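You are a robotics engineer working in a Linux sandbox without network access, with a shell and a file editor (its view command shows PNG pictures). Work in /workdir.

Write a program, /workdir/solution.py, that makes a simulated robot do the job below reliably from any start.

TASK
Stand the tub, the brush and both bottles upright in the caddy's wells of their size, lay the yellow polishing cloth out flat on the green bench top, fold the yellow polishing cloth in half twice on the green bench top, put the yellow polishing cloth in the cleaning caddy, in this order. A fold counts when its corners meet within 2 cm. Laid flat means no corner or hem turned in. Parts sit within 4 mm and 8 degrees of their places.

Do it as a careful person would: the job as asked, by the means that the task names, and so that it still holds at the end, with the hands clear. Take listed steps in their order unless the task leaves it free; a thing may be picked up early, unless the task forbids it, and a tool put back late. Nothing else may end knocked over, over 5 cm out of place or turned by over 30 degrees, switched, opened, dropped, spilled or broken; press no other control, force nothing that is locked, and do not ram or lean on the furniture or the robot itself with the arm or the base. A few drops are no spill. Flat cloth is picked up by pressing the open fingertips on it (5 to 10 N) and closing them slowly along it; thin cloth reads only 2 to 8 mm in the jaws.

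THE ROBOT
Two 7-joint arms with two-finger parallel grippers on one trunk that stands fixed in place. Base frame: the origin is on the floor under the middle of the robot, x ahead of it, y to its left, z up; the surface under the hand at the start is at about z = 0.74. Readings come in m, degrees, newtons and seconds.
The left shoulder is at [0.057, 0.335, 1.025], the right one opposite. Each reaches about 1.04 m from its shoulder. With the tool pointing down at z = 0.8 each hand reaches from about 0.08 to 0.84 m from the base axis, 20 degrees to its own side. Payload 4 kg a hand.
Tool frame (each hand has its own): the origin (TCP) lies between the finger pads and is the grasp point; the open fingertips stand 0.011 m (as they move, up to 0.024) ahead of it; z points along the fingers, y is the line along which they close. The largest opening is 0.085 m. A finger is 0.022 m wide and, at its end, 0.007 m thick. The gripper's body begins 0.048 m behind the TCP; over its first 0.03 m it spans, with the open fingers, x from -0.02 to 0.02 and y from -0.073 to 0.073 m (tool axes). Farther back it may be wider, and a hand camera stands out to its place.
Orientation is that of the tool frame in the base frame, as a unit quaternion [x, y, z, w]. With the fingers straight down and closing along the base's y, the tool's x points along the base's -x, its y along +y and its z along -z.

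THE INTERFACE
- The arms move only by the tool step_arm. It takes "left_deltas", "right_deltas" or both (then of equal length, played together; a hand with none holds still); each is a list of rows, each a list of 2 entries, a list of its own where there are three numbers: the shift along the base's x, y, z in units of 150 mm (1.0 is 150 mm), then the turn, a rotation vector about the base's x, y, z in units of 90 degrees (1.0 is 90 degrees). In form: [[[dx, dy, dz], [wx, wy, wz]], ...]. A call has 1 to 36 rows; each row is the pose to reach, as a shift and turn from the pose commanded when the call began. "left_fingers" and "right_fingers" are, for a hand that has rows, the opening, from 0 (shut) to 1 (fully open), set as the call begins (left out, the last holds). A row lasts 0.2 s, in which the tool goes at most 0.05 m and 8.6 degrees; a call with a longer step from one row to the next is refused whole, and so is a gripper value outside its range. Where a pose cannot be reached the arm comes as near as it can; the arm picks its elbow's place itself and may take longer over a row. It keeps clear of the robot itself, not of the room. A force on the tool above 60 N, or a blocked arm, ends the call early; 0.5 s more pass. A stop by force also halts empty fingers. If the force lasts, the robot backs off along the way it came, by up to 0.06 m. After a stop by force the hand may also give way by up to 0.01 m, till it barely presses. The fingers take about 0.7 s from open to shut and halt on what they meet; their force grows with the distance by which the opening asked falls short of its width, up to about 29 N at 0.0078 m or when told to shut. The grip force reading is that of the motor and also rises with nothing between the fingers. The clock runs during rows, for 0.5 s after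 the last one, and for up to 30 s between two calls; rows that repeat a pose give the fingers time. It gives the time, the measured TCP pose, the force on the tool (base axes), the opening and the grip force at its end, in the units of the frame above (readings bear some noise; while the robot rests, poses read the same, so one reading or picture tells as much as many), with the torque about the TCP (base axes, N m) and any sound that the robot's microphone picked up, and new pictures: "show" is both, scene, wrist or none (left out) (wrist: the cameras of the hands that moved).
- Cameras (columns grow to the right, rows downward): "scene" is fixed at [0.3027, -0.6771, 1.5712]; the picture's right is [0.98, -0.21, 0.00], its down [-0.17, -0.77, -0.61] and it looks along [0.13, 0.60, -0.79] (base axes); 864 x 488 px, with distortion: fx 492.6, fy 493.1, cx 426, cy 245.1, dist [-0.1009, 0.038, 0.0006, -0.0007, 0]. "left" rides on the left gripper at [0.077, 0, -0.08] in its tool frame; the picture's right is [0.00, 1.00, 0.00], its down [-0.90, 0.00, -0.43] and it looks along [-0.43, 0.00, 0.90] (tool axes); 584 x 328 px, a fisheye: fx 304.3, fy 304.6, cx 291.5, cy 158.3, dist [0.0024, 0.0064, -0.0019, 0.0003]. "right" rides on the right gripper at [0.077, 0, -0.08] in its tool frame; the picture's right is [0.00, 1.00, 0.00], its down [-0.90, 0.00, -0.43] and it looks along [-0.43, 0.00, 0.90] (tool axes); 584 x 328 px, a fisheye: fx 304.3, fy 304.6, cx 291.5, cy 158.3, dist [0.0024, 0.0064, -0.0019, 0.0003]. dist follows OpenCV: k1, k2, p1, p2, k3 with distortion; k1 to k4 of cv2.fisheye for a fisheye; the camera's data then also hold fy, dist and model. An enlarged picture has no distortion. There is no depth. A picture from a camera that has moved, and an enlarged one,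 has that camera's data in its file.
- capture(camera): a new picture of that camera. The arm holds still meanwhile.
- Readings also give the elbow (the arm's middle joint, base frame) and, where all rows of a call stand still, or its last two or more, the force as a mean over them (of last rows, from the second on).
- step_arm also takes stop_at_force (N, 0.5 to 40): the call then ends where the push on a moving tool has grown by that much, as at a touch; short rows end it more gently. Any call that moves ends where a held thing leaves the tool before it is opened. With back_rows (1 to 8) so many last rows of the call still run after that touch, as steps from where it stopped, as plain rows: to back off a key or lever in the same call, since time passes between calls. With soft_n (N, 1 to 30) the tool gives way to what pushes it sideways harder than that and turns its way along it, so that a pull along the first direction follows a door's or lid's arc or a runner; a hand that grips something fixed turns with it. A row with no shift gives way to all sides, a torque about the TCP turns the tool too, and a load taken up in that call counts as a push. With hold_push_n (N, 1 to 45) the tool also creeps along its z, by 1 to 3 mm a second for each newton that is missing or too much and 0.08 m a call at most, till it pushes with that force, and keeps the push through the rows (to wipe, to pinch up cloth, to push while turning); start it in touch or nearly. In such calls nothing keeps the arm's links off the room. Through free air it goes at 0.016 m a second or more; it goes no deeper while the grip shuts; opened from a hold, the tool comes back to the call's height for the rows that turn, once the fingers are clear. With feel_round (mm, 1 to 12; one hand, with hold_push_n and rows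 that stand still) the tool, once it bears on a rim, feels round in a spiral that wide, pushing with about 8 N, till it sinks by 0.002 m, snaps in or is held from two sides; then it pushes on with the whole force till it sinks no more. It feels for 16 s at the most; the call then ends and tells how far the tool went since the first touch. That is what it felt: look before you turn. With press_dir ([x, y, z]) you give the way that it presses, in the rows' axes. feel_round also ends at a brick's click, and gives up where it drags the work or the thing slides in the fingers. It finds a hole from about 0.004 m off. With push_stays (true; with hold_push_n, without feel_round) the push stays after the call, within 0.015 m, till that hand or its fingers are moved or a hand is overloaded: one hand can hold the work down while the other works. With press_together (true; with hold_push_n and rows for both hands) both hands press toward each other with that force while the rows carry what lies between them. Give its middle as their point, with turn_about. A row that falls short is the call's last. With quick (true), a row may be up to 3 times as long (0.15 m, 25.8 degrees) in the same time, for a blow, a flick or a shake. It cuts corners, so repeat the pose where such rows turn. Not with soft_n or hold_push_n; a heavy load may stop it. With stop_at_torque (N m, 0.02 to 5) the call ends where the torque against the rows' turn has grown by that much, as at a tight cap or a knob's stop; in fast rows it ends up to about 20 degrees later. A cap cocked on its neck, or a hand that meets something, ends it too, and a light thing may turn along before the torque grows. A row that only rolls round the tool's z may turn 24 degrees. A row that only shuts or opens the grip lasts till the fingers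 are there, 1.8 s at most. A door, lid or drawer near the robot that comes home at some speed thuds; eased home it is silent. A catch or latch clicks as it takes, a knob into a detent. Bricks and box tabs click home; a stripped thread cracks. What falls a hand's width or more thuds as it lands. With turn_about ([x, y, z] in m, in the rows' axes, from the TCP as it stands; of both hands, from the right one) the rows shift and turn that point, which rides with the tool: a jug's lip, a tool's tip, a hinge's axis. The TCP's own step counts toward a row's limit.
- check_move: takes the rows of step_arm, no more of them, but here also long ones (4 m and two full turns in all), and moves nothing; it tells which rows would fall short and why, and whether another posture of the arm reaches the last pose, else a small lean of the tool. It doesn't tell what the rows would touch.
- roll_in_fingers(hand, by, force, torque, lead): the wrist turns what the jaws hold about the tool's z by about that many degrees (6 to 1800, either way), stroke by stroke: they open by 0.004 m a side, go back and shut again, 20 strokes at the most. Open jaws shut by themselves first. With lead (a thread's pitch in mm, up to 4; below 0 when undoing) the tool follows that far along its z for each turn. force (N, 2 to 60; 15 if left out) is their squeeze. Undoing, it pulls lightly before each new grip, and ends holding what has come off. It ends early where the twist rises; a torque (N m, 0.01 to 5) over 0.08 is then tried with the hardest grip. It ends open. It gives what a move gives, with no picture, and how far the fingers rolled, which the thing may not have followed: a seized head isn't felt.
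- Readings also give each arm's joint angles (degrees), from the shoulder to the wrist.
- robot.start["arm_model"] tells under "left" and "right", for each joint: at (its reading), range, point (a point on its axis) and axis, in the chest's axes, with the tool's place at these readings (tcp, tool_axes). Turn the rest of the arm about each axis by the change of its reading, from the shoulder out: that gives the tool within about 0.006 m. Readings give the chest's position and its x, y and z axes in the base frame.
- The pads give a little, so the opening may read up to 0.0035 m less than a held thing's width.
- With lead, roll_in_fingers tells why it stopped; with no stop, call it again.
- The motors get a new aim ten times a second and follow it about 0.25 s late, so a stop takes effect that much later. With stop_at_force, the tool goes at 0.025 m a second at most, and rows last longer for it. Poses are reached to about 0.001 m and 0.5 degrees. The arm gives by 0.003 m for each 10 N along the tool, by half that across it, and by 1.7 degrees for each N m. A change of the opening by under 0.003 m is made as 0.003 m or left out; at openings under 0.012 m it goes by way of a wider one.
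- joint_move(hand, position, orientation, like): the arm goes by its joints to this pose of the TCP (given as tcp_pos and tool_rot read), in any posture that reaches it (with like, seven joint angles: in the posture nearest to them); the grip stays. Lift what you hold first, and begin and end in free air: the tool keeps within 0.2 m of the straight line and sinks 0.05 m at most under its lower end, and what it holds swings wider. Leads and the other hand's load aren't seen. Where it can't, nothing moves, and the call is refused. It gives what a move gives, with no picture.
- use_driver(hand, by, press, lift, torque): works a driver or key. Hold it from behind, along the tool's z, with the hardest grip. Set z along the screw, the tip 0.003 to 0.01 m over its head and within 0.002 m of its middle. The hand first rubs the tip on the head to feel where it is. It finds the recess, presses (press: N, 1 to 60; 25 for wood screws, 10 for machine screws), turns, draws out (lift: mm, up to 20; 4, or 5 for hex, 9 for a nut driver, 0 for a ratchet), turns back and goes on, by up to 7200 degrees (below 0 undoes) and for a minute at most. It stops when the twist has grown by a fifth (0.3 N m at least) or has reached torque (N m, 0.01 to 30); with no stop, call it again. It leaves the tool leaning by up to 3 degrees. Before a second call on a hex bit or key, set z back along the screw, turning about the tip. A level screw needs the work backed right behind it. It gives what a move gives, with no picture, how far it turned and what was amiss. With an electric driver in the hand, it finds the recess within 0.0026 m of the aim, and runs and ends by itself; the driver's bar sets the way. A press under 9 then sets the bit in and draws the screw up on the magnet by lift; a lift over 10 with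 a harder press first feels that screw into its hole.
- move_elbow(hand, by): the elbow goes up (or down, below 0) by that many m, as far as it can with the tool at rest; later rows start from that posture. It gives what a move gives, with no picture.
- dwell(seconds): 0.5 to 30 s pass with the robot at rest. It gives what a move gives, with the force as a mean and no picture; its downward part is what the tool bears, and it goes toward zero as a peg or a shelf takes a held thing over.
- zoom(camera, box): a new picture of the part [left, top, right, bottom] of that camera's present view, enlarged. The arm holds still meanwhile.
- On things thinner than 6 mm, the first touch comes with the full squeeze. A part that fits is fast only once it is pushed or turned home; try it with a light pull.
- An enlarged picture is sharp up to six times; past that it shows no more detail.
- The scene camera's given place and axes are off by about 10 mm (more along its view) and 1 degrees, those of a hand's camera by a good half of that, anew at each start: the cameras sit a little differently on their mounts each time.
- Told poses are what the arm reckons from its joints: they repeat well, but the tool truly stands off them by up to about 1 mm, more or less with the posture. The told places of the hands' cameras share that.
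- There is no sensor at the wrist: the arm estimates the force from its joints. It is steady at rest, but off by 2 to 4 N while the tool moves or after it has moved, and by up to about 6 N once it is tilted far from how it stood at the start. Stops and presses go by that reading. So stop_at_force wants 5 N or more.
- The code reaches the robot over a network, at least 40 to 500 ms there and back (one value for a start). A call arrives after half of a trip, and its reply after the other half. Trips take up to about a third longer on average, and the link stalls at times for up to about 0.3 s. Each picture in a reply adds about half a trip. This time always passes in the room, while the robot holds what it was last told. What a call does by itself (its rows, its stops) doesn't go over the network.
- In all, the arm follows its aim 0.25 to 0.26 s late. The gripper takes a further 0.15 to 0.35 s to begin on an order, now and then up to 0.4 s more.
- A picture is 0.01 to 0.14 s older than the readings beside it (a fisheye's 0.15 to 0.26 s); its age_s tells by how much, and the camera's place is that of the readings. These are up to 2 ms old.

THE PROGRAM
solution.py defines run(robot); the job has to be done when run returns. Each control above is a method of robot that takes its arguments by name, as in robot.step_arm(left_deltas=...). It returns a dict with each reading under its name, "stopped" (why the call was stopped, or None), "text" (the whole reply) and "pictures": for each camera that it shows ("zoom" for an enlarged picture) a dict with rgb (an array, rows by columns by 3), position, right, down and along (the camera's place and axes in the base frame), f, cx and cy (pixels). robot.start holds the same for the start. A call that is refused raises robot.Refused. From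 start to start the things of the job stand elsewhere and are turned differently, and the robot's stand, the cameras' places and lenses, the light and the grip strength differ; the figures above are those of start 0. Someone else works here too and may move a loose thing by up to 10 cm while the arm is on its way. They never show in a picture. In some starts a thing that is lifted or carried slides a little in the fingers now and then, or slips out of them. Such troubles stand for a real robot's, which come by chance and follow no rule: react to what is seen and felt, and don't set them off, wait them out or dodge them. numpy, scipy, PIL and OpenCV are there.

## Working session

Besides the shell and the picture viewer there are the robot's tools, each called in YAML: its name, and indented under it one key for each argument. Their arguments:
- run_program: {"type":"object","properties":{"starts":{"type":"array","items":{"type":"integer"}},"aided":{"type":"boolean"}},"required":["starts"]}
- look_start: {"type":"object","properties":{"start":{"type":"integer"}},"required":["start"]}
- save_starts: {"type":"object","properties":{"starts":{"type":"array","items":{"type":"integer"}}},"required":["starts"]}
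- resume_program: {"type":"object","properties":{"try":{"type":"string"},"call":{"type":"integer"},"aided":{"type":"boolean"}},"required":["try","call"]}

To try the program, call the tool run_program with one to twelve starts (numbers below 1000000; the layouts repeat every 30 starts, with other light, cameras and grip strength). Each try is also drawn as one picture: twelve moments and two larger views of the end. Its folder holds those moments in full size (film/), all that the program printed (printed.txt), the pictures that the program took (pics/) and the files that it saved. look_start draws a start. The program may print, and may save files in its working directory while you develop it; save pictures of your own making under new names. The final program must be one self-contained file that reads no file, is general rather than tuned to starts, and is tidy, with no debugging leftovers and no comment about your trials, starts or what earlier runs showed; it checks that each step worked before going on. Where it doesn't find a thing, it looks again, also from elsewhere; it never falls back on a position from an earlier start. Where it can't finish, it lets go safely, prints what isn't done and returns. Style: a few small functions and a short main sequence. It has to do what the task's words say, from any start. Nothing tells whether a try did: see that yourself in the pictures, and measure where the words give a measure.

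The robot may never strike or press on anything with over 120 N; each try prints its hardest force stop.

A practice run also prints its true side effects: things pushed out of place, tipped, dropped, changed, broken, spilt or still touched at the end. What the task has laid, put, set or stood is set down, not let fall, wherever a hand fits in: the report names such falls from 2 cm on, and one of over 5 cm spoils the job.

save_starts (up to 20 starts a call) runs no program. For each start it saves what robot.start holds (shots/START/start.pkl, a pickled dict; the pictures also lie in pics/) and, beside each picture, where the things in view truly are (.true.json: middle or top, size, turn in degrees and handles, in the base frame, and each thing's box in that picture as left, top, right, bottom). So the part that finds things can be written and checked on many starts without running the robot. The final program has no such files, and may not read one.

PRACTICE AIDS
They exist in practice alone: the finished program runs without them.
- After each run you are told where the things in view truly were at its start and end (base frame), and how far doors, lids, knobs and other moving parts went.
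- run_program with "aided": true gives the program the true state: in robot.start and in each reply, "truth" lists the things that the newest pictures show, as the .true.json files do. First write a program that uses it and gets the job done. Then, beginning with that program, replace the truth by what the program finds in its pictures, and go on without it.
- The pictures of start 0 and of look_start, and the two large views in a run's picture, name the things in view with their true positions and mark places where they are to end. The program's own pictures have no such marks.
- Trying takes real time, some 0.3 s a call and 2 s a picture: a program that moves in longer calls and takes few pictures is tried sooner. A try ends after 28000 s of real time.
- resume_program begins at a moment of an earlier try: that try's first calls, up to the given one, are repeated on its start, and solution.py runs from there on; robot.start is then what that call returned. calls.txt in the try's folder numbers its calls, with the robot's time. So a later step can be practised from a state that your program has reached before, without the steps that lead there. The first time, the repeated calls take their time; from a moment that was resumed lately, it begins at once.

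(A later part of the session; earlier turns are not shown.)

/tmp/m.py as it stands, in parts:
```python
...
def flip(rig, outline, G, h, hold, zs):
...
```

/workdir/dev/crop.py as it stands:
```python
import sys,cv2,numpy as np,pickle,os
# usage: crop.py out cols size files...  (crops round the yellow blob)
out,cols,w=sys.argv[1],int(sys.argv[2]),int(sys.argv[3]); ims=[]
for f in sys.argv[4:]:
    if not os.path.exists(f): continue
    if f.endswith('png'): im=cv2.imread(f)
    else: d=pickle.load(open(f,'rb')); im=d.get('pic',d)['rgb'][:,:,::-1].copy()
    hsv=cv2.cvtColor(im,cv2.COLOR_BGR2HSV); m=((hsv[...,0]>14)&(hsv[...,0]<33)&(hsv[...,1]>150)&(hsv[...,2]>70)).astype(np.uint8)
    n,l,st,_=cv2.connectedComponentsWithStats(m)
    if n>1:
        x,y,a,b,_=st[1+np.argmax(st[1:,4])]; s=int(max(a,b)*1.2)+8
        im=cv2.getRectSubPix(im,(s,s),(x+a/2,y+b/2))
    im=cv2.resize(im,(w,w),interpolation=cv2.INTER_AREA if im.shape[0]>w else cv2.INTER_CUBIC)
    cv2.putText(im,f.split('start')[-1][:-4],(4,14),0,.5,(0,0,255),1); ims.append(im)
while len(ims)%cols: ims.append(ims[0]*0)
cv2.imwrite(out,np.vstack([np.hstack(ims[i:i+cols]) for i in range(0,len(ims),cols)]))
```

run_program:
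  starts: [4,5,6,7,8,9,11,12,13,15,17,23]
  aided: true

```text
start 4: the program ran to its end; ended at 284 s after 110 calls; force stops 0; side effects: none; picture: runs/036_start4/film.png
truly, at the start (base frame, m): cleaning caddy middle [0.44, 0.063, 0.754], turned -92.0 degrees; green swab tub middle [0.258, 0.167, 0.78], turned -92.0 degrees; blue screen spray middle [0.252, 0.037, 0.792], turned -92.0 degrees; red keyboard brush middle [0.255, 0.099, 0.78], turned -92.0 degrees; orange dropper bottle middle [0.25, -0.021, 0.779], turned -92.0 degrees; yellow polishing cloth middle [0.395, -0.337, 0.759], its own corners [[0.462, -0.36, 0.741], [0.472, -0.266, 0.741], [0.305, -0.354, 0.741], [0.391, -0.463, 0.741]], 25% lying open; green bench top top [0.53, -0.355, 0.74], turned -90.0 degrees; cleaning caddy top [0.441, 0.097, 0.744], turned -92.0 degrees; bottle tray middle [0.254, 0.079, 0.744], turned -92.0 degrees
truly, at the end (base frame, m): cleaning caddy middle [0.44, 0.063, 0.754], turned -92.0 degrees; green swab tub middle [0.258, 0.167, 0.78], turned -92.0 degrees; blue screen spray middle [0.252, 0.037, 0.792], turned -92.0 degrees; red keyboard brush middle [0.255, 0.099, 0.78], turned -92.0 degrees; orange dropper bottle middle [0.25, -0.021, 0.779], turned -92.0 degrees; yellow polishing cloth middle [0.44, 0.101, 0.753], its own corners [[0.512, 0.022, 0.747], [0.511, 0.029, 0.759], [0.496, 0.025, 0.758], [0.508, 0.023, 0.745]], 22% lying open; green bench top top [0.53, -0.355, 0.74], turned -90.0 degrees; cleaning caddy top [0.441, 0.097, 0.744], turned -92.0 degrees; bottle tray middle [0.254, 0.079, 0.744], turned -92.0 degrees

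start 5: the program ran to its end; ended at 275 s after 109 calls; force stops 0; side effects: none; picture: runs/036_start5/film.png
truly, at the start (base frame, m): cleaning caddy middle [0.555, 0.17, 0.754], turned -90.0 degrees; green swab tub middle [0.361, 0.256, 0.78], turned -90.0 degrees; blue screen spray middle [0.361, 0.126, 0.792], turned -90.0 degrees; red keyboard brush middle [0.361, 0.188, 0.78], turned -90.0 degrees; orange dropper bottle middle [0.36, 0.068, 0.779], turned -90.0 degrees; yellow polishing cloth middle [0.495, -0.237, 0.759], its own corners [[0.562, -0.26, 0.741], [0.572, -0.166, 0.741], [0.405, -0.254, 0.741], [0.491, -0.363, 0.741]], 25% lying open; green bench top top [0.63, -0.255, 0.74], turned -90.0 degrees; cleaning caddy top [0.555, 0.204, 0.744], turned -90.0 degrees; bottle tray middle [0.361, 0.168, 0.744], turned -90.0 degrees
truly, at the end (base frame, m): cleaning caddy middle [0.555, 0.17, 0.754], turned -90.0 degrees; green swab tub middle [0.361, 0.256, 0.78], turned -90.0 degrees; blue screen spray middle [0.361, 0.126, 0.792], turned -90.0 degrees; red keyboard brush middle [0.361, 0.188, 0.78], turned -90.0 degrees; orange dropper bottle middle [0.36, 0.068, 0.779], turned -90.0 degrees; yellow polishing cloth middle [0.554, 0.205, 0.754], its own corners [[0.47, 0.127, 0.758], [0.452, 0.138, 0.748], [0.452, 0.135, 0.745], [0.703, 0.138, 0.741]], 35% lying open; green bench top top [0.63, -0.255, 0.74], turned -90.0 degrees; cleaning caddy top [0.555, 0.204, 0.744], turned -90.0 degrees; bottle tray middle [0.361, 0.168, 0.744], turned -90.0 degrees

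start 6: the program ran to its end; ended at 230 s after 90 calls; force stops 0; side effects: polishing cloth is still touched; picture: runs/036_start6/film.png
truly, at the start (base frame, m): cleaning caddy middle [0.549, 0.18, 0.754], turned -90.0 degrees; green swab tub middle [0.351, 0.28, 0.78], turned -88.0 degrees; blue screen spray middle [0.355, 0.15, 0.792], turned -88.0 degrees; red keyboard brush middle [0.353, 0.212, 0.78], turned -88.0 degrees; orange dropper bottle middle [0.357, 0.092, 0.779], turned -88.0 degrees; yellow polishing cloth middle [0.495, -0.237, 0.759], its own corners [[0.562, -0.26, 0.741], [0.572, -0.166, 0.741], [0.405, -0.254, 0.741], [0.491, -0.363, 0.741]], 25% lying open; green bench top top [0.63, -0.255, 0.74], turned -90.0 degrees; cleaning caddy top [0.549, 0.214, 0.744], turned -90.0 degrees; bottle tray middle [0.354, 0.192, 0.744], turned -88.0 degrees
truly, at the end (base frame, m): cleaning caddy middle [0.549, 0.18, 0.754], turned -90.0 degrees; green swab tub middle [0.351, 0.28, 0.78], turned -88.0 degrees; blue screen spray middle [0.355, 0.15, 0.792], turned -88.0 degrees; red keyboard brush middle [0.353, 0.212, 0.78], turned -88.0 degrees; orange dropper bottle middle [0.357, 0.092, 0.779], turned -88.0 degrees; yellow polishing cloth middle [0.538, 0.074, 0.93], its own corners [[0.513, 0.123, 0.877], [0.571, 0.114, 0.9], [0.617, 0.059, 1.01], [0.494, 0.123, 0.878]], 14% lying open; green bench top top [0.63, -0.255, 0.74], turned -90.0 degrees; cleaning caddy top [0.549, 0.214, 0.744], turned -90.0 degrees; bottle tray middle [0.354, 0.192, 0.744], turned -88.0 degrees

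start 7: the program ran to its end; ended at 291 s after 110 calls; force stops 0; side effects: none; picture: runs/036_start7/film.png
truly, at the start (base frame, m): cleaning caddy middle [0.44, 0.168, 0.754], turned -88.0 degrees; green swab tub middle [0.268, 0.258, 0.78], turned -90.0 degrees; blue screen spray middle [0.268, 0.128, 0.792], turned -90.0 degrees; red keyboard brush middle [0.268, 0.19, 0.78], turned -90.0 degrees; orange dropper bottle middle [0.268, 0.07, 0.779], turned -90.0 degrees; yellow polishing cloth middle [0.395, -0.237, 0.759], its own corners [[0.462, -0.26, 0.741], [0.472, -0.166, 0.741], [0.305, -0.254, 0.741], [0.391, -0.363, 0.741]], 25% lying open; green bench top top [0.53, -0.255, 0.74], turned -90.0 degrees; cleaning caddy top [0.439, 0.202, 0.744], turned -88.0 degrees; bottle tray middle [0.268, 0.17, 0.744], turned -90.0 degrees
truly, at the end (base frame, m): cleaning caddy middle [0.439, 0.168, 0.754], turned -88.0 degrees; green swab tub middle [0.268, 0.258, 0.78], turned -90.0 degrees; blue screen spray middle [0.268, 0.128, 0.792], turned -90.0 degrees; red keyboard brush middle [0.268, 0.19, 0.78], turned -90.0 degrees; orange dropper bottle middle [0.268, 0.07, 0.779], turned -90.0 degrees; yellow polishing cloth middle [0.441, 0.209, 0.75], its own corners [[0.517, 0.127, 0.745], [0.517, 0.142, 0.761], [0.5, 0.137, 0.757], [0.509, 0.126, 0.745]], 26% lying open; green bench top top [0.53, -0.255, 0.74], turned -90.0 degrees; cleaning caddy top [0.438, 0.202, 0.744], turned -88.0 degrees; bottle tray middle [0.268, 0.17, 0.744], turned -90.0 degrees

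start 8: the program ran to its end; ended at 235 s after 93 calls; force stops 0; side effects: polishing cloth is still touched; picture: runs/036_start8/film.png
truly, at the start (base frame, m): cleaning caddy middle [0.6, 0.162, 0.754], turned -90.0 degrees; green swab tub middle [0.403, 0.246, 0.78], turned -90.0 degrees; blue screen spray middle [0.404, 0.116, 0.792], turned -90.0 degrees; red keyboard brush middle [0.404, 0.178, 0.78], turned -90.0 degrees; orange dropper bottle middle [0.405, 0.058, 0.779], turned -90.0 degrees; yellow polishing cloth middle [0.545, -0.237, 0.759], its own corners [[0.612, -0.26, 0.741], [0.622, -0.166, 0.741], [0.455, -0.254, 0.741], [0.541, -0.363, 0.741]], 25% lying open; green bench top top [0.68, -0.255, 0.74], turned -90.0 degrees; cleaning caddy top [0.6, 0.196, 0.744], turned -90.0 degrees; bottle tray middle [0.404, 0.158, 0.744], turned -90.0 degrees
truly, at the end (base frame, m): cleaning caddy middle [0.6, 0.162, 0.754], turned -90.0 degrees; green swab tub middle [0.403, 0.246, 0.78], turned -90.0 degrees; blue screen spray middle [0.404, 0.116, 0.792], turned -90.0 degrees; red keyboard brush middle [0.404, 0.178, 0.78], turned -90.0 degrees; orange dropper bottle middle [0.405, 0.058, 0.779], turned -90.0 degrees; yellow polishing cloth middle [0.611, -0.011, 0.869], its own corners [[0.66, -0.1, 0.741], [0.672, -0.018, 1.0], [0.665, -0.017, 1.001], [0.642, -0.107, 0.741]], 13% lying open; green bench top top [0.68, -0.255, 0.74], turned -90.0 degrees; cleaning caddy top [0.6, 0.196, 0.744], turned -90.0 degrees; bottle tray middle [0.404, 0.158, 0.744], turned -90.0 degrees

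start 9: the program ran to its end; ended at 271 s after 112 calls; force stops 0; side effects: none; picture: runs/036_start9/film.png
truly, at the start (base frame, m): cleaning caddy middle [0.502, 0.157, 0.754], turned -88.0 degrees; green swab tub middle [0.311, 0.287, 0.78], turned -88.0 degrees; blue screen spray middle [0.315, 0.157, 0.792], turned -88.0 degrees; red keyboard brush middle [0.313, 0.219, 0.78], turned -88.0 degrees; orange dropper bottle middle [0.317, 0.099, 0.779], turned -88.0 degrees; yellow polishing cloth middle [0.445, -0.237, 0.759], its own corners [[0.512, -0.26, 0.741], [0.522, -0.166, 0.741], [0.355, -0.254, 0.741], [0.441, -0.363, 0.741]], 25% lying open; green bench top top [0.58, -0.255, 0.74], turned -90.0 degrees; cleaning caddy top [0.501, 0.191, 0.744], turned -88.0 degrees; bottle tray middle [0.314, 0.199, 0.744], turned -88.0 degrees
truly, at the end (base frame, m): cleaning caddy middle [0.502, 0.157, 0.754], turned -88.0 degrees; green swab tub middle [0.311, 0.287, 0.78], turned -88.0 degrees; blue screen spray middle [0.315, 0.157, 0.792], turned -88.0 degrees; red keyboard brush middle [0.313, 0.219, 0.78], turned -88.0 degrees; orange dropper bottle middle [0.317, 0.099, 0.779], turned -88.0 degrees; yellow polishing cloth middle [0.534, 0.198, 0.75], its own corners [[0.676, 0.117, 0.741], [0.399, 0.137, 0.752], [0.399, 0.129, 0.745], [0.658, 0.115, 0.741]], 45% lying open; green bench top top [0.58, -0.255, 0.74], turned -90.0 degrees; cleaning caddy top [0.501, 0.191, 0.744], turned -88.0 degrees; bottle tray middle [0.314, 0.199, 0.744], turned -88.0 degrees

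start 11: the program ran to its end; ended at 258 s after 107 calls; force stops 0; side effects: none; picture: runs/036_start11/film.png
truly, at the start (base frame, m): cleaning caddy middle [0.555, 0.22, 0.754], turned -90.0 degrees; green swab tub middle [0.363, 0.331, 0.78], turned -90.0 degrees; blue screen spray middle [0.362, 0.201, 0.792], turned -90.0 degrees; red keyboard brush middle [0.363, 0.263, 0.78], turned -90.0 degrees; orange dropper bottle middle [0.362, 0.143, 0.779], turned -90.0 degrees; yellow polishing cloth middle [0.495, -0.187, 0.759], its own corners [[0.562, -0.21, 0.741], [0.572, -0.116, 0.741], [0.405, -0.204, 0.741], [0.491, -0.313, 0.741]], 25% lying open; green bench top top [0.63, -0.205, 0.74], turned -90.0 degrees; cleaning caddy top [0.555, 0.254, 0.744], turned -90.0 degrees; bottle tray middle [0.362, 0.243, 0.744], turned -90.0 degrees
truly, at the end (base frame, m): cleaning caddy middle [0.555, 0.22, 0.754], turned -90.0 degrees; green swab tub middle [0.363, 0.331, 0.78], turned -90.0 degrees; blue screen spray middle [0.362, 0.201, 0.792], turned -90.0 degrees; red keyboard brush middle [0.363, 0.263, 0.78], turned -90.0 degrees; orange dropper bottle middle [0.362, 0.143, 0.779], turned -90.0 degrees; yellow polishing cloth middle [0.559, 0.261, 0.75], its own corners [[0.641, 0.185, 0.75], [0.62, 0.183, 0.759], [0.612, 0.181, 0.757], [0.633, 0.185, 0.745]], 26% lying open; green bench top top [0.63, -0.205, 0.74], turned -90.0 degrees; cleaning caddy top [0.555, 0.254, 0.744], turned -90.0 degrees; bottle tray middle [0.362, 0.243, 0.744], turned -90.0 degrees

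start 12: the program ran to its end; ended at 282 s after 112 calls; force stops 0; side effects: none; picture: runs/036_start12/film.png
truly, at the start (base frame, m): cleaning caddy middle [0.443, 0.207, 0.754], turned -91.0 degrees; green swab tub middle [0.257, 0.243, 0.78], turned -93.0 degrees; blue screen spray middle [0.25, 0.113, 0.792], turned -93.0 degrees; red keyboard brush middle [0.253, 0.175, 0.78], turned -93.0 degrees; orange dropper bottle middle [0.247, 0.055, 0.779], turned -93.0 degrees; yellow polishing cloth middle [0.395, -0.237, 0.759], its own corners [[0.462, -0.26, 0.741], [0.472, -0.166, 0.741], [0.305, -0.254, 0.741], [0.391, -0.363, 0.741]], 25% lying open; green bench top top [0.53, -0.255, 0.74], turned -90.0 degrees; cleaning caddy top [0.444, 0.241, 0.744], turned -91.0 degrees; bottle tray middle [0.252, 0.155, 0.744], turned -93.0 degrees
truly, at the end (base frame, m): cleaning caddy middle [0.443, 0.207, 0.754], turned -91.0 degrees; green swab tub middle [0.257, 0.243, 0.78], turned -93.0 degrees; blue screen spray middle [0.25, 0.113, 0.792], turned -93.0 degrees; red keyboard brush middle [0.253, 0.175, 0.78], turned -93.0 degrees; orange dropper bottle middle [0.247, 0.055, 0.779], turned -93.0 degrees; yellow polishing cloth middle [0.422, 0.26, 0.751], its own corners [[0.456, 0.334, 0.756], [0.347, 0.162, 0.747], [0.34, 0.163, 0.745], [0.497, 0.325, 0.749]], 27% lying open; green bench top top [0.53, -0.255, 0.74], turned -90.0 degrees; cleaning caddy top [0.444, 0.241, 0.744], turned -91.0 degrees; bottle tray middle [0.252, 0.155, 0.744], turned -93.0 degrees

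start 13: the program ran to its end; ended at 236 s after 96 calls; force stops 0; side effects: polishing cloth is still touched; picture: runs/036_start13/film.png
truly, at the start (base frame, m): cleaning caddy middle [0.495, 0.158, 0.754], turned -91.0 degrees; green swab tub middle [0.308, 0.288, 0.78], turned -90.0 degrees; blue screen spray middle [0.309, 0.158, 0.792], turned -90.0 degrees; red keyboard brush middle [0.308, 0.22, 0.78], turned -90.0 degrees; orange dropper bottle middle [0.309, 0.1, 0.779], turned -90.0 degrees; yellow polishing cloth middle [0.445, -0.237, 0.759], its own corners [[0.512, -0.26, 0.741], [0.522, -0.166, 0.741], [0.355, -0.254, 0.741], [0.441, -0.363, 0.741]], 25% lying open; green bench top top [0.58, -0.255, 0.74], turned -90.0 degrees; cleaning caddy top [0.496, 0.192, 0.744], turned -91.0 degrees; bottle tray middle [0.308, 0.2, 0.744], turned -90.0 degrees
truly, at the end (base frame, m): cleaning caddy middle [0.495, 0.158, 0.754], turned -91.0 degrees; green swab tub middle [0.308, 0.288, 0.78], turned -90.0 degrees; blue screen spray middle [0.309, 0.158, 0.792], turned -90.0 degrees; red keyboard brush middle [0.308, 0.22, 0.78], turned -90.0 degrees; orange dropper bottle middle [0.309, 0.1, 0.779], turned -90.0 degrees; yellow polishing cloth middle [0.489, 0.07, 0.932], its own corners [[0.57, 0.078, 0.981], [0.551, 0.078, 1.001], [0.556, 0.076, 0.998], [0.441, 0.098, 0.855]], 10% lying open; green bench top top [0.58, -0.255, 0.74], turned -90.0 degrees; cleaning caddy top [0.496, 0.192, 0.744], turned -91.0 degrees; bottle tray middle [0.308, 0.2, 0.744], turned -90.0 degrees

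start 15: the program ran to its end; ended at 280 s after 110 calls; force stops 0; side effects: none; picture: runs/036_start15/film.png
truly, at the start (base frame, m): cleaning caddy middle [0.499, 0.114, 0.754], turned -90.0 degrees; green swab tub middle [0.324, 0.199, 0.78], turned -91.0 degrees; blue screen spray middle [0.32, 0.069, 0.792], turned -91.0 degrees; red keyboard brush middle [0.322, 0.131, 0.78], turned -91.0 degrees; orange dropper bottle middle [0.319, 0.011, 0.779], turned -91.0 degrees; yellow polishing cloth middle [0.445, -0.287, 0.759], its own corners [[0.512, -0.31, 0.741], [0.522, -0.216, 0.741], [0.355, -0.304, 0.741], [0.441, -0.413, 0.741]], 25% lying open; green bench top top [0.58, -0.305, 0.74], turned -90.0 degrees; cleaning caddy top [0.5, 0.148, 0.744], turned -90.0 degrees; bottle tray middle [0.321, 0.111, 0.744], turned -91.0 degrees
truly, at the end (base frame, m): cleaning caddy middle [0.499, 0.114, 0.754], turned -90.0 degrees; green swab tub middle [0.324, 0.199, 0.78], turned -91.0 degrees; blue screen spray middle [0.32, 0.069, 0.792], turned -91.0 degrees; red keyboard brush middle [0.322, 0.131, 0.78], turned -91.0 degrees; orange dropper bottle middle [0.319, 0.011, 0.779], turned -91.0 degrees; yellow polishing cloth middle [0.503, 0.147, 0.751], its own corners [[0.575, 0.069, 0.745], [0.577, 0.073, 0.759], [0.567, 0.068, 0.759], [0.585, 0.084, 0.745]], 25% lying open; green bench top top [0.58, -0.305, 0.74], turned -90.0 degrees; cleaning caddy top [0.498, 0.148, 0.744], turned -90.0 degrees; bottle tray middle [0.321, 0.111, 0.744], turned -91.0 degrees

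start 17: the program ran to its end; ended at 336 s after 123 calls; force stops 0; side effects: none; picture: runs/036_start17/film.png
truly, at the start (base frame, m): cleaning caddy middle [0.543, 0.221, 0.754], turned -87.0 degrees; green swab tub middle [0.362, 0.31, 0.78], turned -94.0 degrees; blue screen spray middle [0.353, 0.18, 0.792], turned -94.0 degrees; red keyboard brush middle [0.357, 0.242, 0.78], turned -94.0 degrees; orange dropper bottle middle [0.349, 0.122, 0.779], turned -94.0 degrees; yellow polishing cloth middle [0.495, -0.187, 0.759], its own corners [[0.562, -0.21, 0.741], [0.572, -0.116, 0.741], [0.405, -0.204, 0.741], [0.491, -0.313, 0.741]], 25% lying open; green bench top top [0.63, -0.205, 0.74], turned -90.0 degrees; cleaning caddy top [0.542, 0.255, 0.744], turned -87.0 degrees; bottle tray middle [0.356, 0.222, 0.744], turned -94.0 degrees
truly, at the end (base frame, m): cleaning caddy middle [0.543, 0.221, 0.754], turned -87.0 degrees; green swab tub middle [0.362, 0.31, 0.78], turned -94.0 degrees; blue screen spray middle [0.353, 0.18, 0.792], turned -94.0 degrees; red keyboard brush middle [0.357, 0.242, 0.78], turned -94.0 degrees; orange dropper bottle middle [0.349, 0.122, 0.779], turned -94.0 degrees; yellow polishing cloth middle [0.513, 0.279, 0.753], its own corners [[0.409, 0.235, 0.761], [0.467, 0.177, 0.746], [0.458, 0.184, 0.745], [0.557, 0.361, 0.779]], 29% lying open; green bench top top [0.63, -0.205, 0.74], turned -90.0 degrees; cleaning caddy top [0.542, 0.255, 0.744], turned -87.0 degrees; bottle tray middle [0.356, 0.222, 0.744], turned -94.0 degrees

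start 23: the program ran to its end; ended at 260 s after 107 calls; force stops 0; side effects: none; picture: runs/036_start23/film.png
truly, at the start (base frame, m): cleaning caddy middle [0.505, 0.27, 0.754], turned -90.0 degrees; green swab tub middle [0.331, 0.367, 0.78], turned -91.0 degrees; blue screen spray middle [0.329, 0.237, 0.792], turned -91.0 degrees; red keyboard brush middle [0.33, 0.299, 0.78], turned -91.0 degrees; orange dropper bottle middle [0.327, 0.179, 0.779], turned -91.0 degrees; yellow polishing cloth middle [0.445, -0.137, 0.759], its own corners [[0.512, -0.16, 0.741], [0.522, -0.066, 0.741], [0.355, -0.154, 0.741], [0.441, -0.263, 0.741]], 25% lying open; green bench top top [0.58, -0.155, 0.74], turned -90.0 degrees; cleaning caddy top [0.505, 0.304, 0.744], turned -90.0 degrees; bottle tray middle [0.33, 0.279, 0.744], turned -91.0 degrees
truly, at the end (base frame, m): cleaning caddy middle [0.505, 0.27, 0.754], turned -90.0 degrees; green swab tub middle [0.331, 0.367, 0.78], turned -91.0 degrees; blue screen spray middle [0.329, 0.237, 0.792], turned -91.0 degrees; red keyboard brush middle [0.33, 0.299, 0.78], turned -91.0 degrees; orange dropper bottle middle [0.327, 0.179, 0.779], turned -91.0 degrees; yellow polishing cloth middle [0.515, 0.308, 0.75], its own corners [[0.598, 0.232, 0.745], [0.582, 0.232, 0.756], [0.557, 0.218, 0.756], [0.598, 0.243, 0.745]], 27% lying open; green bench top top [0.58, -0.155, 0.74], turned -90.0 degrees; cleaning caddy top [0.505, 0.304, 0.744], turned -90.0 degrees; bottle tray middle [0.33, 0.279, 0.744], turned -91.0 degrees
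```

```bash
cd /workdir; python3 dev/t_fl.py 036 'pinched|swept|thang|tlaid|topen|tdone'; grep -h "in caddy" runs/036_start*/log.txt
```

```text
== 4 ["(0.04, 0.02, 0.004, 0.008) ('spine', 0.085, 0.035)"] []
   pinched a [ -16  -19 -303 -303] v [-11  -5   3   0] z [ 1  1 11 17] max 286 hand -300 g5.9/11 7.7/25
   swept   a [-15 -17 -16 -12] v [-14  -8   1  -3] z [ 2  1 16 15] max 20
   tpinched a [-40 -42 -52 -40] v [-8 -4  3  4] z [ 2  1 18 20] max 23 hand -126 g8.0/30 12.3/31
   thang   a [99 98 75 94] v [-77 -72 -72 -64] z [141 142 165 146] max 32 hand 0 g8.0/28 11.9/31
   tlaid   a [96 91 79 91] v [-76 -75 -74 -70] z [ 9  5 21 26] max 21
   topen   a [103  98  87 101] v [-72 -71 -71 -66] z [ 7  5 18 20] max 19
   tdone   a [83 79 67 82] v [-83 -82 -80 -76] z [ 7  5 18 19] max 19
== 5 ["(0.04, 0.02, 1e-06, 0.007) ('flip', 0.05, 0.021)"] []
   pinched a [ -17  -18 -299 -300] v [-12  -5   2  -4] z [ 1  1 10 16] max 283 hand -299 g5.3/25 6.8/35
   swept   a [2 2 5 8] v [-11  -2   7   1] z [ 1  1 14 14] max 22
   tpinched a [-13  14 -15 -12] v [-10  -2   5   0] z [ 6  2 28 27] max 39 hand -22 g5.9/30 7.9/13
   thang   a [  7 240 -16 -13] v [-80 -93 -69 -74] z [234   1 257 254] max 257 hand 0 g5.9/29 7.7/13
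   tlaid   a [  2 176   1   3] v [-83 -94 -64 -70] z [26  1 44 44] max 183
   topen   a [-12 176 -28 -23] v [-86 -94 -67 -68] z [16  1 29 33] max 208
   tdone   a [-48 186 -65 -65] v [-81 -72 -73 -70] z [18  1  5  8] max 251
== 6 ["(0.046, 0.02, 0.004, 0.007) ('plain', 0.066, 0.029)"] []
   pinched a [ -22  -22 -314 -292] v [-14  -6  -3   3] z [ 7  4  7 12] max 292 hand -292 g8.3/14 4.8/2
   swept   a [52 50 47 60] v [ 3 10 20 25] z [ 2  1 27 16] max 30
   tpinched a [35 60 31 37] v [11 22 22 15] z [ 9  6 39  6] max 43 hand 9 g6.4/14 12.2/17
== 7 ["(0.04, 0.02, 0.0055, 0.0065) ('spine', 0.06, 0.026)"] []
   pinched a [ -13  -18 -301 -303] v [-6  0  2 -1] z [ 1  1 10 17] max 290 hand -299 g7.7/18 9.1/17
   swept   a [ 3 -2 -2  1] v [-8 -2 -2 -5] z [ 2  1 14 13] max 14
   tpinched a [-23 -27 -33 -26] v [-9 -4 -5 -4] z [ 2  1 13 15] max 15 hand -124 g4.8/17 7.2/16
   thang   a [111 110  90 105] v [-69 -61 -71 -71] z [127 128 148 133] max 44 hand 0 g3.1/33 6.7/16
   tlaid   a [106  98  94 106] v [-84 -86 -73 -70] z [ 5  5 18 22] max 24
   topen   a [110 102  99 111] v [-84 -85 -72 -69] z [ 5  5 18 21] max 24
   tdone   a [109 101  92 109] v [-81 -82 -71 -66] z [ 5  5 17 21] max 24
== 8 ["(0.04, 0.02, 0.004, 0.008) ('plain', 0.05, 0.021)"] []
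   pinched a [ -13  -17 -300 -302] v [2 7 7 1] z [ 1  1 11 17] max 289 hand -299 g5.2/5 8.8/25
   swept   a [-12 -16 -17 -16] v [ 0  5  7 -1] z [ 2  1 14 15] max 15
   tpinched a [ 10   5 -37 -37] v [ 1  8 11  5] z [ 1  1 31 29] max 57 hand -35 g3.6/39 6.4/10
== 9 ["(0.04, 0.02, 1e-06, 0.007) ('flip', 0.058, 0.025)"] []
   pinched a [ -13  -19 -299 -299] v [-3  2  5 -2] z [ 1  1  9 14] max 286 hand -299 g4.1/35 4.1/35
   swept   a [12  7  8  7] v [-4  2  8  0] z [ 3  1 17 17] max 18
   tpinched a [ -3  20 -13 -10] v [-1  3  9  4] z [ 2  1 39 34] max 50 hand -15 g5.6/4 12.9/30
   thang   a [239 239 -28 -23] v [-105  -92  -71  -75] z [  1   1 268 263] max 271 hand 0 g5.2/4 12.9/31
   tlaid   a [190 179   0   6] v [-103  -92  -63  -68] z [ 1  1 54 51] max 201
   topen   a [190 179 -14  -7] v [-103  -92  -68  -72] z [ 1  1 29 30] max 208
   tdone   a [207 189 -70 -70] v [-79 -81 -67 -59] z [ 1  1  5 12] max 277
== 11 ["(0.046, 0.02, 0.004, 0.007) ('spine', 0.085, 0.035)"] []
   pinched a [ -16  -17 -303 -303] v [-1  3  4 -3] z [ 1  1  8 13] max 286 hand -302 g6.0/10 5.6/7
   swept   a [-11 -13 -35 -33] v [ 1  5  5 -1] z [ 2  1 14 15] max 27
   tpinched a [-49 -51 -74 -71] v [-3  0 -3 -5] z [ 2  1 14 14] max 27 hand -142 g12.0/20 13.2/22
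   thang   a [95 96 57 71] v [-69 -63 -63 -59] z [144 143 182 168] max 49 hand 0 g12.0/20 13.2/22
   tlaid   a [94 86 64 72] v [-76 -76 -80 -79] z [ 9  5 19 19] max 31
   topen   a [95 87 66 74] v [-75 -75 -78 -77] z [10  5 17 19] max 29
   tdone   a [95 87 66 74] v [-75 -75 -79 -77] z [10  5 17 19] max 30
== 12 ["(0.04, 0.02, 0.0055, 0.0065) ('flip', 0.05, 0.021)"] []
   pinched a [ -13  -17 -300 -300] v [0 4 2 2] z [ 1  1  9 16] max 286 hand -298 g7.3/6 8.0/13
   swept   a [ 6  2 -3  1] v [1 5 3 1] z [ 3  1 17 15] max 16
   tpinched a [ 18  13 -20 -19] v [10  8  3 11] z [ 2  1 38 25] max 52 hand -20 g4.7/29 2.7/29
   thang   a [ 87 139 -25 -14] v [ 82  73 -79 -68] z [153 101 265 254] max 230 hand 0 g4.7/29 2.7/28
   tlaid   a [ 95 128   0   1] v [ 83  70 -70 -63] z [14  5 53 39] max 195
   topen   a [114 144 -60 -31] v [ 80  71 -63 -70] z [6 5 5 8] max 243
   tdone   a [ 52  93 -65 -58] v [ 89  80 -81 -82] z [16  9  5  7] max 225
== 13 ["(0.04, 0.02, 0.004, 0.008) ('plain', 0.058, 0.025)"] []
   pinched a [ -17  -20 -300 -299] v [-10  -6   3  -3] z [ 1  1  7 12] max 283 hand -300 g8.8/14 5.3/5
   swept   a [-17 -20 -19 -15] v [-11  -6   3  -2] z [ 2  1 15 14] max 19
   tpinched a [-40 -11 -43 -40] v [-10  -9   5   8] z [12  1 30 32] max 45 hand -43 g5.6/16 4.9/22
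== 15 ["(0.04, 0.02, 1e-06, 0.007) ('spine', 0.06, 0.026)"] []
   pinched a [ -17  -19 -299 -300] v [-8 -3  2 -4] z [ 1  1  9 14] max 282 hand -299 g4.8/23 4.8/23
   swept   a [ -9 -10  -3  -1] v [-8 -2  3  0] z [ 2  1 15 15] max 17
   tpinched a [-26 -28 -45 -24] v [-7 -1 -7 -1] z [ 2  1 16 16] max 23 hand -127 g7.0/14 5.9/16
   thang   a [115 125  92 107] v [-70 -56 -82 -66] z [125 115 148 133] max 49 hand 0 g7.0/14 5.9/15
   tlaid   a [105 116  90 107] v [-82 -67 -86 -79] z [ 5  5 18 19] max 34
   topen   a [110 120 103 112] v [-81 -66 -83 -78] z [ 6  5 18 19] max 27
   tdone   a [108 118 100 110] v [-82 -67 -83 -78] z [ 5  5 19 19] max 27
== 17 ["(0.046, 0.02, 0.004, 0.007) ('flip', 0.044, 0.018)"] []
   pinched a [ -15  -18 -297 -296] v [ 0  4  8 -2] z [ 4  3 10 14] max 282 hand -296 g4.8/6 5.3/8
   swept   a [  8   5 -10 -10] v [ 1  5  8 -3] z [ 3  2 15 15] max 23
   tpinched a [-10  14 -13 -11] v [ 5  9  6 -1] z [10  4 26 26] max 34 hand -15 g3.9/8 3.1/40
   thang   a [  7 152  -9  -8] v [-69  84 -74 -81] z [232  87 248 247] max 234 hand 0 g3.9/8 3.1/40
   tlaid   a [  3 141  -1   1] v [-72  98 -70 -77] z [21 19 39 41] max 225
   topen   a [-31 141 -38 -28] v [-78  98 -73 -82] z [18 19  5  5] max 247
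   tdone   a [-90  57 -41 -32] v [-26 102 -76 -83] z [21 39  5  6] max 207
== 23 ["(0.04, 0.02, 0.0055, 0.0065) ('spine', 0.075, 0.033)"] []
   pinched a [ -15  -17 -307 -306] v [-3 -1  0  0] z [ 2  1  8 24] max 291 hand -301 g5.9/17 10.9/31
   swept   a [-11 -13 -21 -18] v [-7 -3 -3 -5] z [ 3  1 15 11] max 16
   tpinched a [-35 -37 -59 -42] v [-7 -5 -5 -2] z [ 2  1 16 12] max 27 hand -127 g6.3/26 8.8/41
   thang   a [116 117  77  98] v [-63 -67 -80 -64] z [124 123 163 142] max 48 hand 0 g6.3/26 8.8/41
   tlaid   a [111 111  80  95] v [-78 -66 -86 -77] z [ 5  5 17 16] max 38
   topen   a [113 113  83  98] v [-78 -67 -87 -78] z [ 5  5 17 15] max 38
   tdone   a [113 113  72  97] v [-78 -67 -92 -78] z [ 5  5 16 16] max 49
RESULT   in caddy [-73 -75] [88 96]
RESULT   in caddy [-108  -80] [61 99]
RESULT   in caddy [-73 -81] [85 86]
RESULT   in caddy [-139  -74] [ 50 118]
RESULT   in caddy [-71 -86] [98 93]
RESULT   in caddy [-70 -78] [76 91]
RESULT   in caddy [-112  -75] [155 100]
RESULT   in caddy [-79 -75] [86 97]
RESULT   in caddy [-109  -73] [179  96]
```

```bash
cd /workdir
cat dev/e14.py | cut -c1-260; grep -n "def pinch" -A16 dev/base3.py | cut -c1-220
```

```text
def run(robot):
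    r = R(robot); C3 = r.pic('right', 'fold2'); C = C3[:, :2]; D = unit(135)
    x = np.mean(C[:, 1]); st = 4 if x < -.38 else 5
    caddy = {4: (.441, .097), 5: (.555, .204)}[st]
    inner, out = {4: (.076, .009), 5: (.085, -.012)}[st]; print('RESULT', st, inner, spread(C3), *offsets(C3, D))
    a, b = side(r, D); v = nrm(a - b); u = perp(v) * -np.sign(perp(v) @ D); hd = angle(v); G = min(inner + out, .085)
    r.move({'right': pose([*(b - v * .075), .765], angle(v) - 180, -20)}, {'right': .085}); r.pic('right', 'side'); r.shift(['right'], [0, 0, .12])
    land(r, {'left': (a - v * .018 + u * (inner - G / 2), hd), 'right': (b + v * .018 + u * (inner - G / 2), hd - 180)}, G, 10, .009)
    press(r, 0, 10); r.shift(HANDS, [0, 0, .012], tag='held')
    C3 = r.pic('right', 'held3z', [231, 170, 351, 290]); print('RESULT held3', r.grips(), mm((C3[:, :2] - C) @ u), *offsets(C3, D))
    m = pair_mid(r); c = np.array(caddy[:2]); E = unit(180); L = .16 - inner; lean0 = 30
    end = c + E * (.0775 - inner + .0); T = L + .06
    carry(r, [(*m, .86), (*m, .95), (*(end - E * T), .95, *(-E * lean0))], 90 - pair_angle(r), .03, 'carry')
    C3 = r.pic('right', 'hang3'); print('RESULT hang3', r.grips(), mm(r.cmd['left'][2] - C3[:, 2]))
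    drag(r, end, E, L + .004, T, lean0, 0, .014, .015)
    C3 = r.pic('right', 'down3', [201, 140, 381, 320]); print('RESULT down3', spread(C3), *offsets(C3, E))
    if out < 0:
        press(r, None, 6, hold=3); press(r, G, 6, hold=4)
    else:
        r.shift(HANDS, [0], gaps={h: .06 for h in HANDS}, hold=2)
        r.shift(HANDS, [*(E * .05), -.003], step=.01)
    C3 = r.pic('right', 'open3'); print('RESULT open3', spread(C3), *offsets(C3, E))
    r.shift(HANDS, [0, 0, .17]); r.home('right', PARK['right']); r.move({'left': view(c - [.02, 0], .33)}, gaps={'left': .085}); C3 = r.pic('left', 'end')
    print('RESULT end', spread(C3), *offsets(C3, E), r.cloth['top_z'], r.cloth['lies_open'])
94:def pinch(r, spots, gap=.04, push=7, thick=.0045):
95-    land(r, spots, gap, push, thick); press(r, 0, push)
96-    r.shift(HANDS, [0, 0, .012], gaps={h: 0 for h in HANDS}, tag='held')
97-def carry(r, way, turn=0, step=.035, tag='', slack=.002, pitch=None, **kw):
98-    """way: (x, y, z, lean_x, lean_y) of the middle between the hands; the pair turns by `turn` degrees on the way to the second point"""
99-    m = pair_mid(r); ways = {}
100-    way = [np.r_[w, np.zeros(5 - len(w)), turn * (k > 0)] for k, w in enumerate(way)]
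101-    if turn: way[1:2] = np.linspace(way[0], way[1], int(abs(turn) // 12) + 2)[1:]
102-    for h in HANDS:
103-        o = r.cmd[h][:2] - m; d = np.linalg.norm(o) - slack / 2
104-        ways[h] = [leaned(pose([*(w[:2] + d * unit(angle(o) + w[5])), w[2]], r.cmd[h][3] + w[5], (pitch or {}).get(h, 0)), w[3:5]) for w in way]
105-    return r.move(ways, step=step, tag=tag, **kw)
106-def pair_angle(r): return angle(r.cmd['left'][:2] - r.cmd['right'][:2])
107-def pair_mid(r): return (r.cmd['left'][:2] + r.cmd['right'][:2]) / 2
108-
109-STARTS = {(0.4885, 0.2384): 25, (0.5086, 0.308): 1, (0.4749, 0.2645): 2, (0.5408, 0.3935): 3, (0.5095, 0.188): 4, (0.4678, 0.2766): 5, (0.5045, 0.3726): 6, (0.4728, 0.4057): 7, (0.4598, 0.2894): 8, (0.4597, 0.2902): 
110-def which(robot): return min(STARTS.items(), key=lambda kv: np.linalg.norm(np.subtract(kv[0], robot.start['left_tcp_pos'][:2])))[1]
```

```bash
cd /workdir; ls runs/036_start4/pics | tail -32 | grep png | tr '\n' ' '; python3 - <<'E'
import cv2,glob,numpy as np
ims=[]
for s in (4,8,13):
    L=sorted(glob.glob(f'/workdir/runs/036_start{s}/pics/*_left.png'))
    l=[x for x in L if not x.endswith('000_left.png')][0]; n=int(l.split('/')[-1][:3]); r=l.replace(f'{n:03d}_left',f'{n-1:03d}_right')
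    ims.append(np.hstack([cv2.imread(r),cv2.imread(l)]))
cv2.imwrite('/workdir/pics/v.png',np.vstack(ims))
E
```

```text
088_right.png 089_left.png 091_scene.png 094_scene.png 097_scene.png 103_right.png 106_right.png 110_left.png 111_scene.png 117_scene.png 119_scene.png 121_scene.png 123_scene.png 130_right.png 134_left.png 136_left.png 
```

View /workdir/pics/v.png

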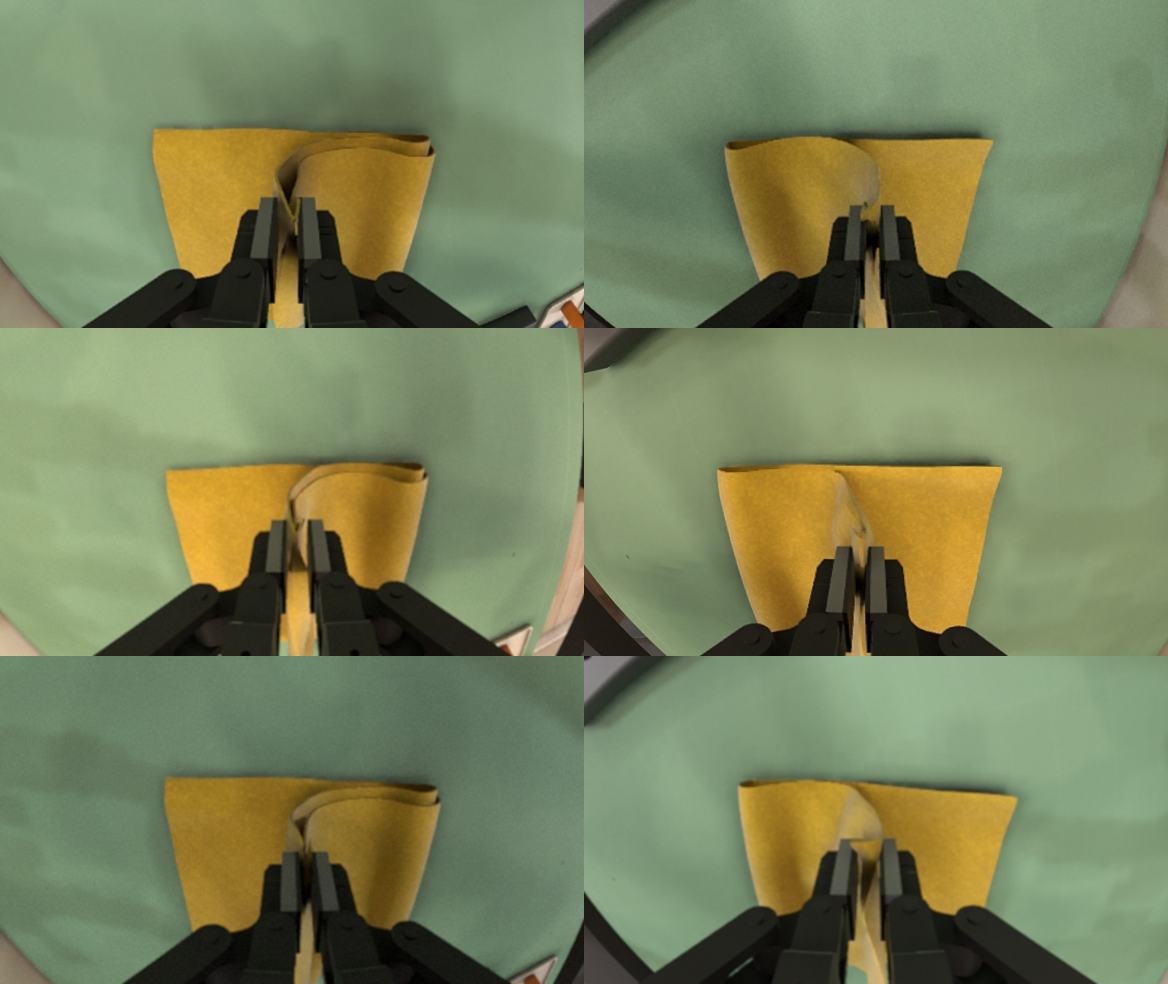

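```bash
cd /workdir; f=""; for s in 4 7 11 15 23; do f="$f $(ls runs/036_start$s/pics/*_scene.png | tail -4 | sed -n '1p;3p;4p') $(ls runs/036_start$s/pics/*_left.png | tail -2 | head -1)"; done; python3 dev/crop.py pics/v.png 4 300 $f; sed -n 1,80p src/b_pic.py; cat src/e_outline.py
```

```text
# ---------------------------------------------------------------- pictures

class Picture:
    """A hand camera's picture, colour-balanced on the bench, with its mount's error taken out."""

    def __init__(self, raw, mount=np.zeros(6), gap=OPEN):
        self.raw = raw
        told = np.array([raw["right"], raw["down"], raw["along"]]).T
        self.position = raw["position"] + told @ mount[:3]
        self.axes = told @ Rotation.from_rotvec(mount[3:]).as_matrix()
        self.matrix = np.array([[raw["f"], 0, raw["cx"]], [0, raw["fy"], raw["cy"]], [0, 0, 1]])
        self.dist = np.array(raw["dist"], float)
        self.gap = gap

    @cached_property
    def rgb(self):
        rgb = cv2.GaussianBlur(self.raw["rgb"], (0, 0), 0.7)
        hsv = cv2.cvtColor(rgb, cv2.COLOR_RGB2HSV)
        bench = cv2.inRange(hsv, (33, 30, 90), (68, 90, 255)) > 0
        gain = COLOURS["bench"] / np.median(rgb[bench], axis=0) if bench.sum() > 2000 else 1
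        return (rgb * gain).astype(np.float32)

    @cached_property
    def labels(self):
        tints = np.diff(np.log(self.rgb + 8))[:, :, None] - np.diff(np.log(np.array(list(COLOURS.values())) + 8))
        return norm(tints).argmin(axis=2)

    def mask(self, colour):
        """1 where that is the nearest of the known colours."""
        return (self.labels == list(COLOURS).index(colour)) * self.clear

    @cached_property
    def clear(self):
        """1 where the fingers hide nothing."""
        rows, columns = np.indices(self.rgb.shape[:2])
        beyond_pad = np.abs(columns - self.raw["cx"]) - 1200 * self.gap
        finger = (rows > 198) & (beyond_pad > -14) & (beyond_pad < 38 + 1.2 * np.maximum(rows - 228, 0))
        return np.float32(~finger & ((rows < 272) | (beyond_pad < -14)))

    @cached_property
    def over_bench(self):
        """1 within the bench top's outline."""
        bench = cv2.findNonZero(cv2.erode(self.mask("bench"), np.ones((9, 9))))
        inside = np.zeros_like(self.clear)
        if bench is not None:
            cv2.fillConvexPoly(inside, cv2.convexHull(bench), 1)
        return cv2.dilate(inside, np.ones((31, 31)))

    def pixel(self, points):
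        q = (points - self.position) @ self.axes
        off = norm(q[..., :2]) + 1e-12
        angle = np.arctan2(off, q[..., 2])
        bent = angle * (1 + sum(k * angle ** (2 * n + 2) for n, k in enumerate(self.dist)))
        return q[..., :2] * (bent / off)[..., None] * np.diag(self.matrix)[:2] + self.matrix[:2, 2]

    def ray(self, pixels):
        pixels = np.asarray(pixels, float)
        flat = cv2.fisheye.undistortPoints(pixels.reshape(-1, 1, 2), self.matrix, self.dist)[:, 0]
        return (np.c_[flat, np.ones(len(flat))] @ self.axes.T).reshape(*pixels.shape[:-1], 3)

    def on_level(self, pixels, z):
        ray = self.ray(pixels)
        return self.position[:2] + ray[..., :2] * (z - self.position[2]) / ray[..., 2:]

    def sample(self, image, xy, z):
        """The image's values at a 2-D array of points on the level z."""
        uv = self.pixel(np.dstack([xy, np.full(xy.shape[:2], z)])).astype(np.float32)
        return cv2.remap(image, uv[..., 0], uv[..., 1], cv2.INTER_LINEAR)


def grid(centre, half, step):
    """Points of a square patch: rows run along x, columns along y."""
    ticks = np.arange(-round(half / step), round(half / step) + 1) * step
    return np.dstack(np.meshgrid(ticks, ticks, indexing="ij")) + centre


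def peak(scores):
    return np.unravel_index(np.argmax(scores), scores.shape)


# ---------------------------------------------------------------- the cloth's outline

class Corner(NamedTuple):
    place: np.ndarray
    inward: np.ndarray          # along the bisector
    flaw: float                 # by how much the outline there differs from a neat corner
    index: int                  # in the outline


class Quad(NamedTuple):
    corners: np.ndarray         # anticlockwise
    flaws: np.ndarray           # the outline's largest departure from it, round each corner

    @property
    def sides(self):
        return norm(self.corners - np.roll(self.corners, 1, axis=0))

    def facing(self, degrees):
        """The corners, beginning with the two of the side that faces that way."""
        first = np.argmax((self.corners + np.roll(self.corners, -1, axis=0)) @ unit(degrees))
        return np.roll(self.corners, -first, axis=0)


def cloth_mask(picture, scale=1):
    rgb = cv2.resize(picture.rgb, None, fx=scale, fy=scale, interpolation=cv2.INTER_CUBIC)
    yellow = np.uint8(rgb[..., 2] + 8 < 0.54 * (rgb[..., 1] + 8))
    sheen = cv2.dilate(yellow, np.ones((4 * scale + 1,) * 2)) & (rgb[..., 0] > 1.15 * rgb[..., 1])
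    return largest_blob(yellow | sheen)


def trace_cloth(picture, z):
    """The cloth's outline, anticlockwise in steps of 1 mm, and whether all of it is in view; or None."""
    mask = np.uint8(cloth_mask(picture, 3))
    if mask.sum() < 9000:
        return None
    pixels = (cv2.findContours(mask, cv2.RETR_EXTERNAL, cv2.CHAIN_APPROX_NONE)[0][0][:, 0] - 1) / 3
    open_view = cv2.erode(picture.clear, np.ones((5, 5)), borderValue=0)
    points = gaussian_filter1d(picture.on_level(pixels, z), 2, axis=0, mode="wrap")
    length = np.cumsum(norm(points - np.roll(points, 1, axis=0)))
    outline = np.transpose([np.interp(np.arange(0, length[-1], 0.001), length, p, period=length[-1]) for p in points.T])
    return outline, open_view[tuple(np.int32(pixels).T[::-1])].min() > 0


def find_corners(outline, leg=20):
    """Places where two straight edges of the outline meet at about a right angle, the neatest first."""
    steps = np.arange(-leg, leg + 1)
    pieces = (outline @ [1, 1j])[(np.arange(len(outline))[:, None] + steps) % len(outline)]
    fits = []
    for angle in (80, 90, 100, 110):
        model = 0.001 * np.abs(steps) * np.exp(-0.5j * np.radians(angle) * np.sign(steps))
        turn = np.exp(1j * np.angle(pieces @ np.conj(model - model.mean())))
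        tip = pieces.mean(axis=1) - turn * model.mean()
        flaw = np.abs(pieces - tip[:, None] - turn[:, None] * model).max(axis=1) + 2e-5 * abs(angle - 90)
        fits.append([flaw, tip.real, tip.imag, turn.real, turn.imag])
    fits = np.array(fits)
    fits = fits[fits[:, 0].argmin(axis=0), :, np.arange(len(outline))]
    best = np.nonzero(fits[:, 0] == minimum_filter1d(fits[:, 0], 2 * leg, mode="wrap"))[0]
    return [Corner(fits[k, 1:3], fits[k, 3:], fits[k, 0], k) for k in best[np.argsort(fits[best, 0])] if fits[k, 0] < 0.008]


def fit_quad(outline):
    """The four straight sides that fit the outline best."""
    box = cv2.boxPoints(cv2.minAreaRect(np.float32(outline * 1000))) / 1000
    ends = np.sort([np.argmin(norm(outline - corner)) for corner in box])
    normals, offsets = [], []
    for first, count in zip(ends, np.diff(ends, append=ends[0] + len(outline))):
        side = np.roll(outline, -first, axis=0)[count // 8:max(count * 7 // 8, 2)]
        normals.append(np.linalg.svd(side - side.mean(axis=0), full_matrices=False)[2][1])
        offsets.append(normals[-1] @ side.mean(axis=0))
    corners = np.array([np.linalg.lstsq([normals[k - 1], normals[k]], [offsets[k - 1], offsets[k]], rcond=None)[0] for k in range(4)])
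    astray = np.abs(outline @ np.transpose(normals) - offsets).min(axis=1)
    distances = norm(outline[:, None] - corners)
    flaws = [astray[distances.argmin(axis=1) == k].max(initial=distances[:, k].min()) for k in range(4)]
    return Quad(corners, np.array(flaws))
```

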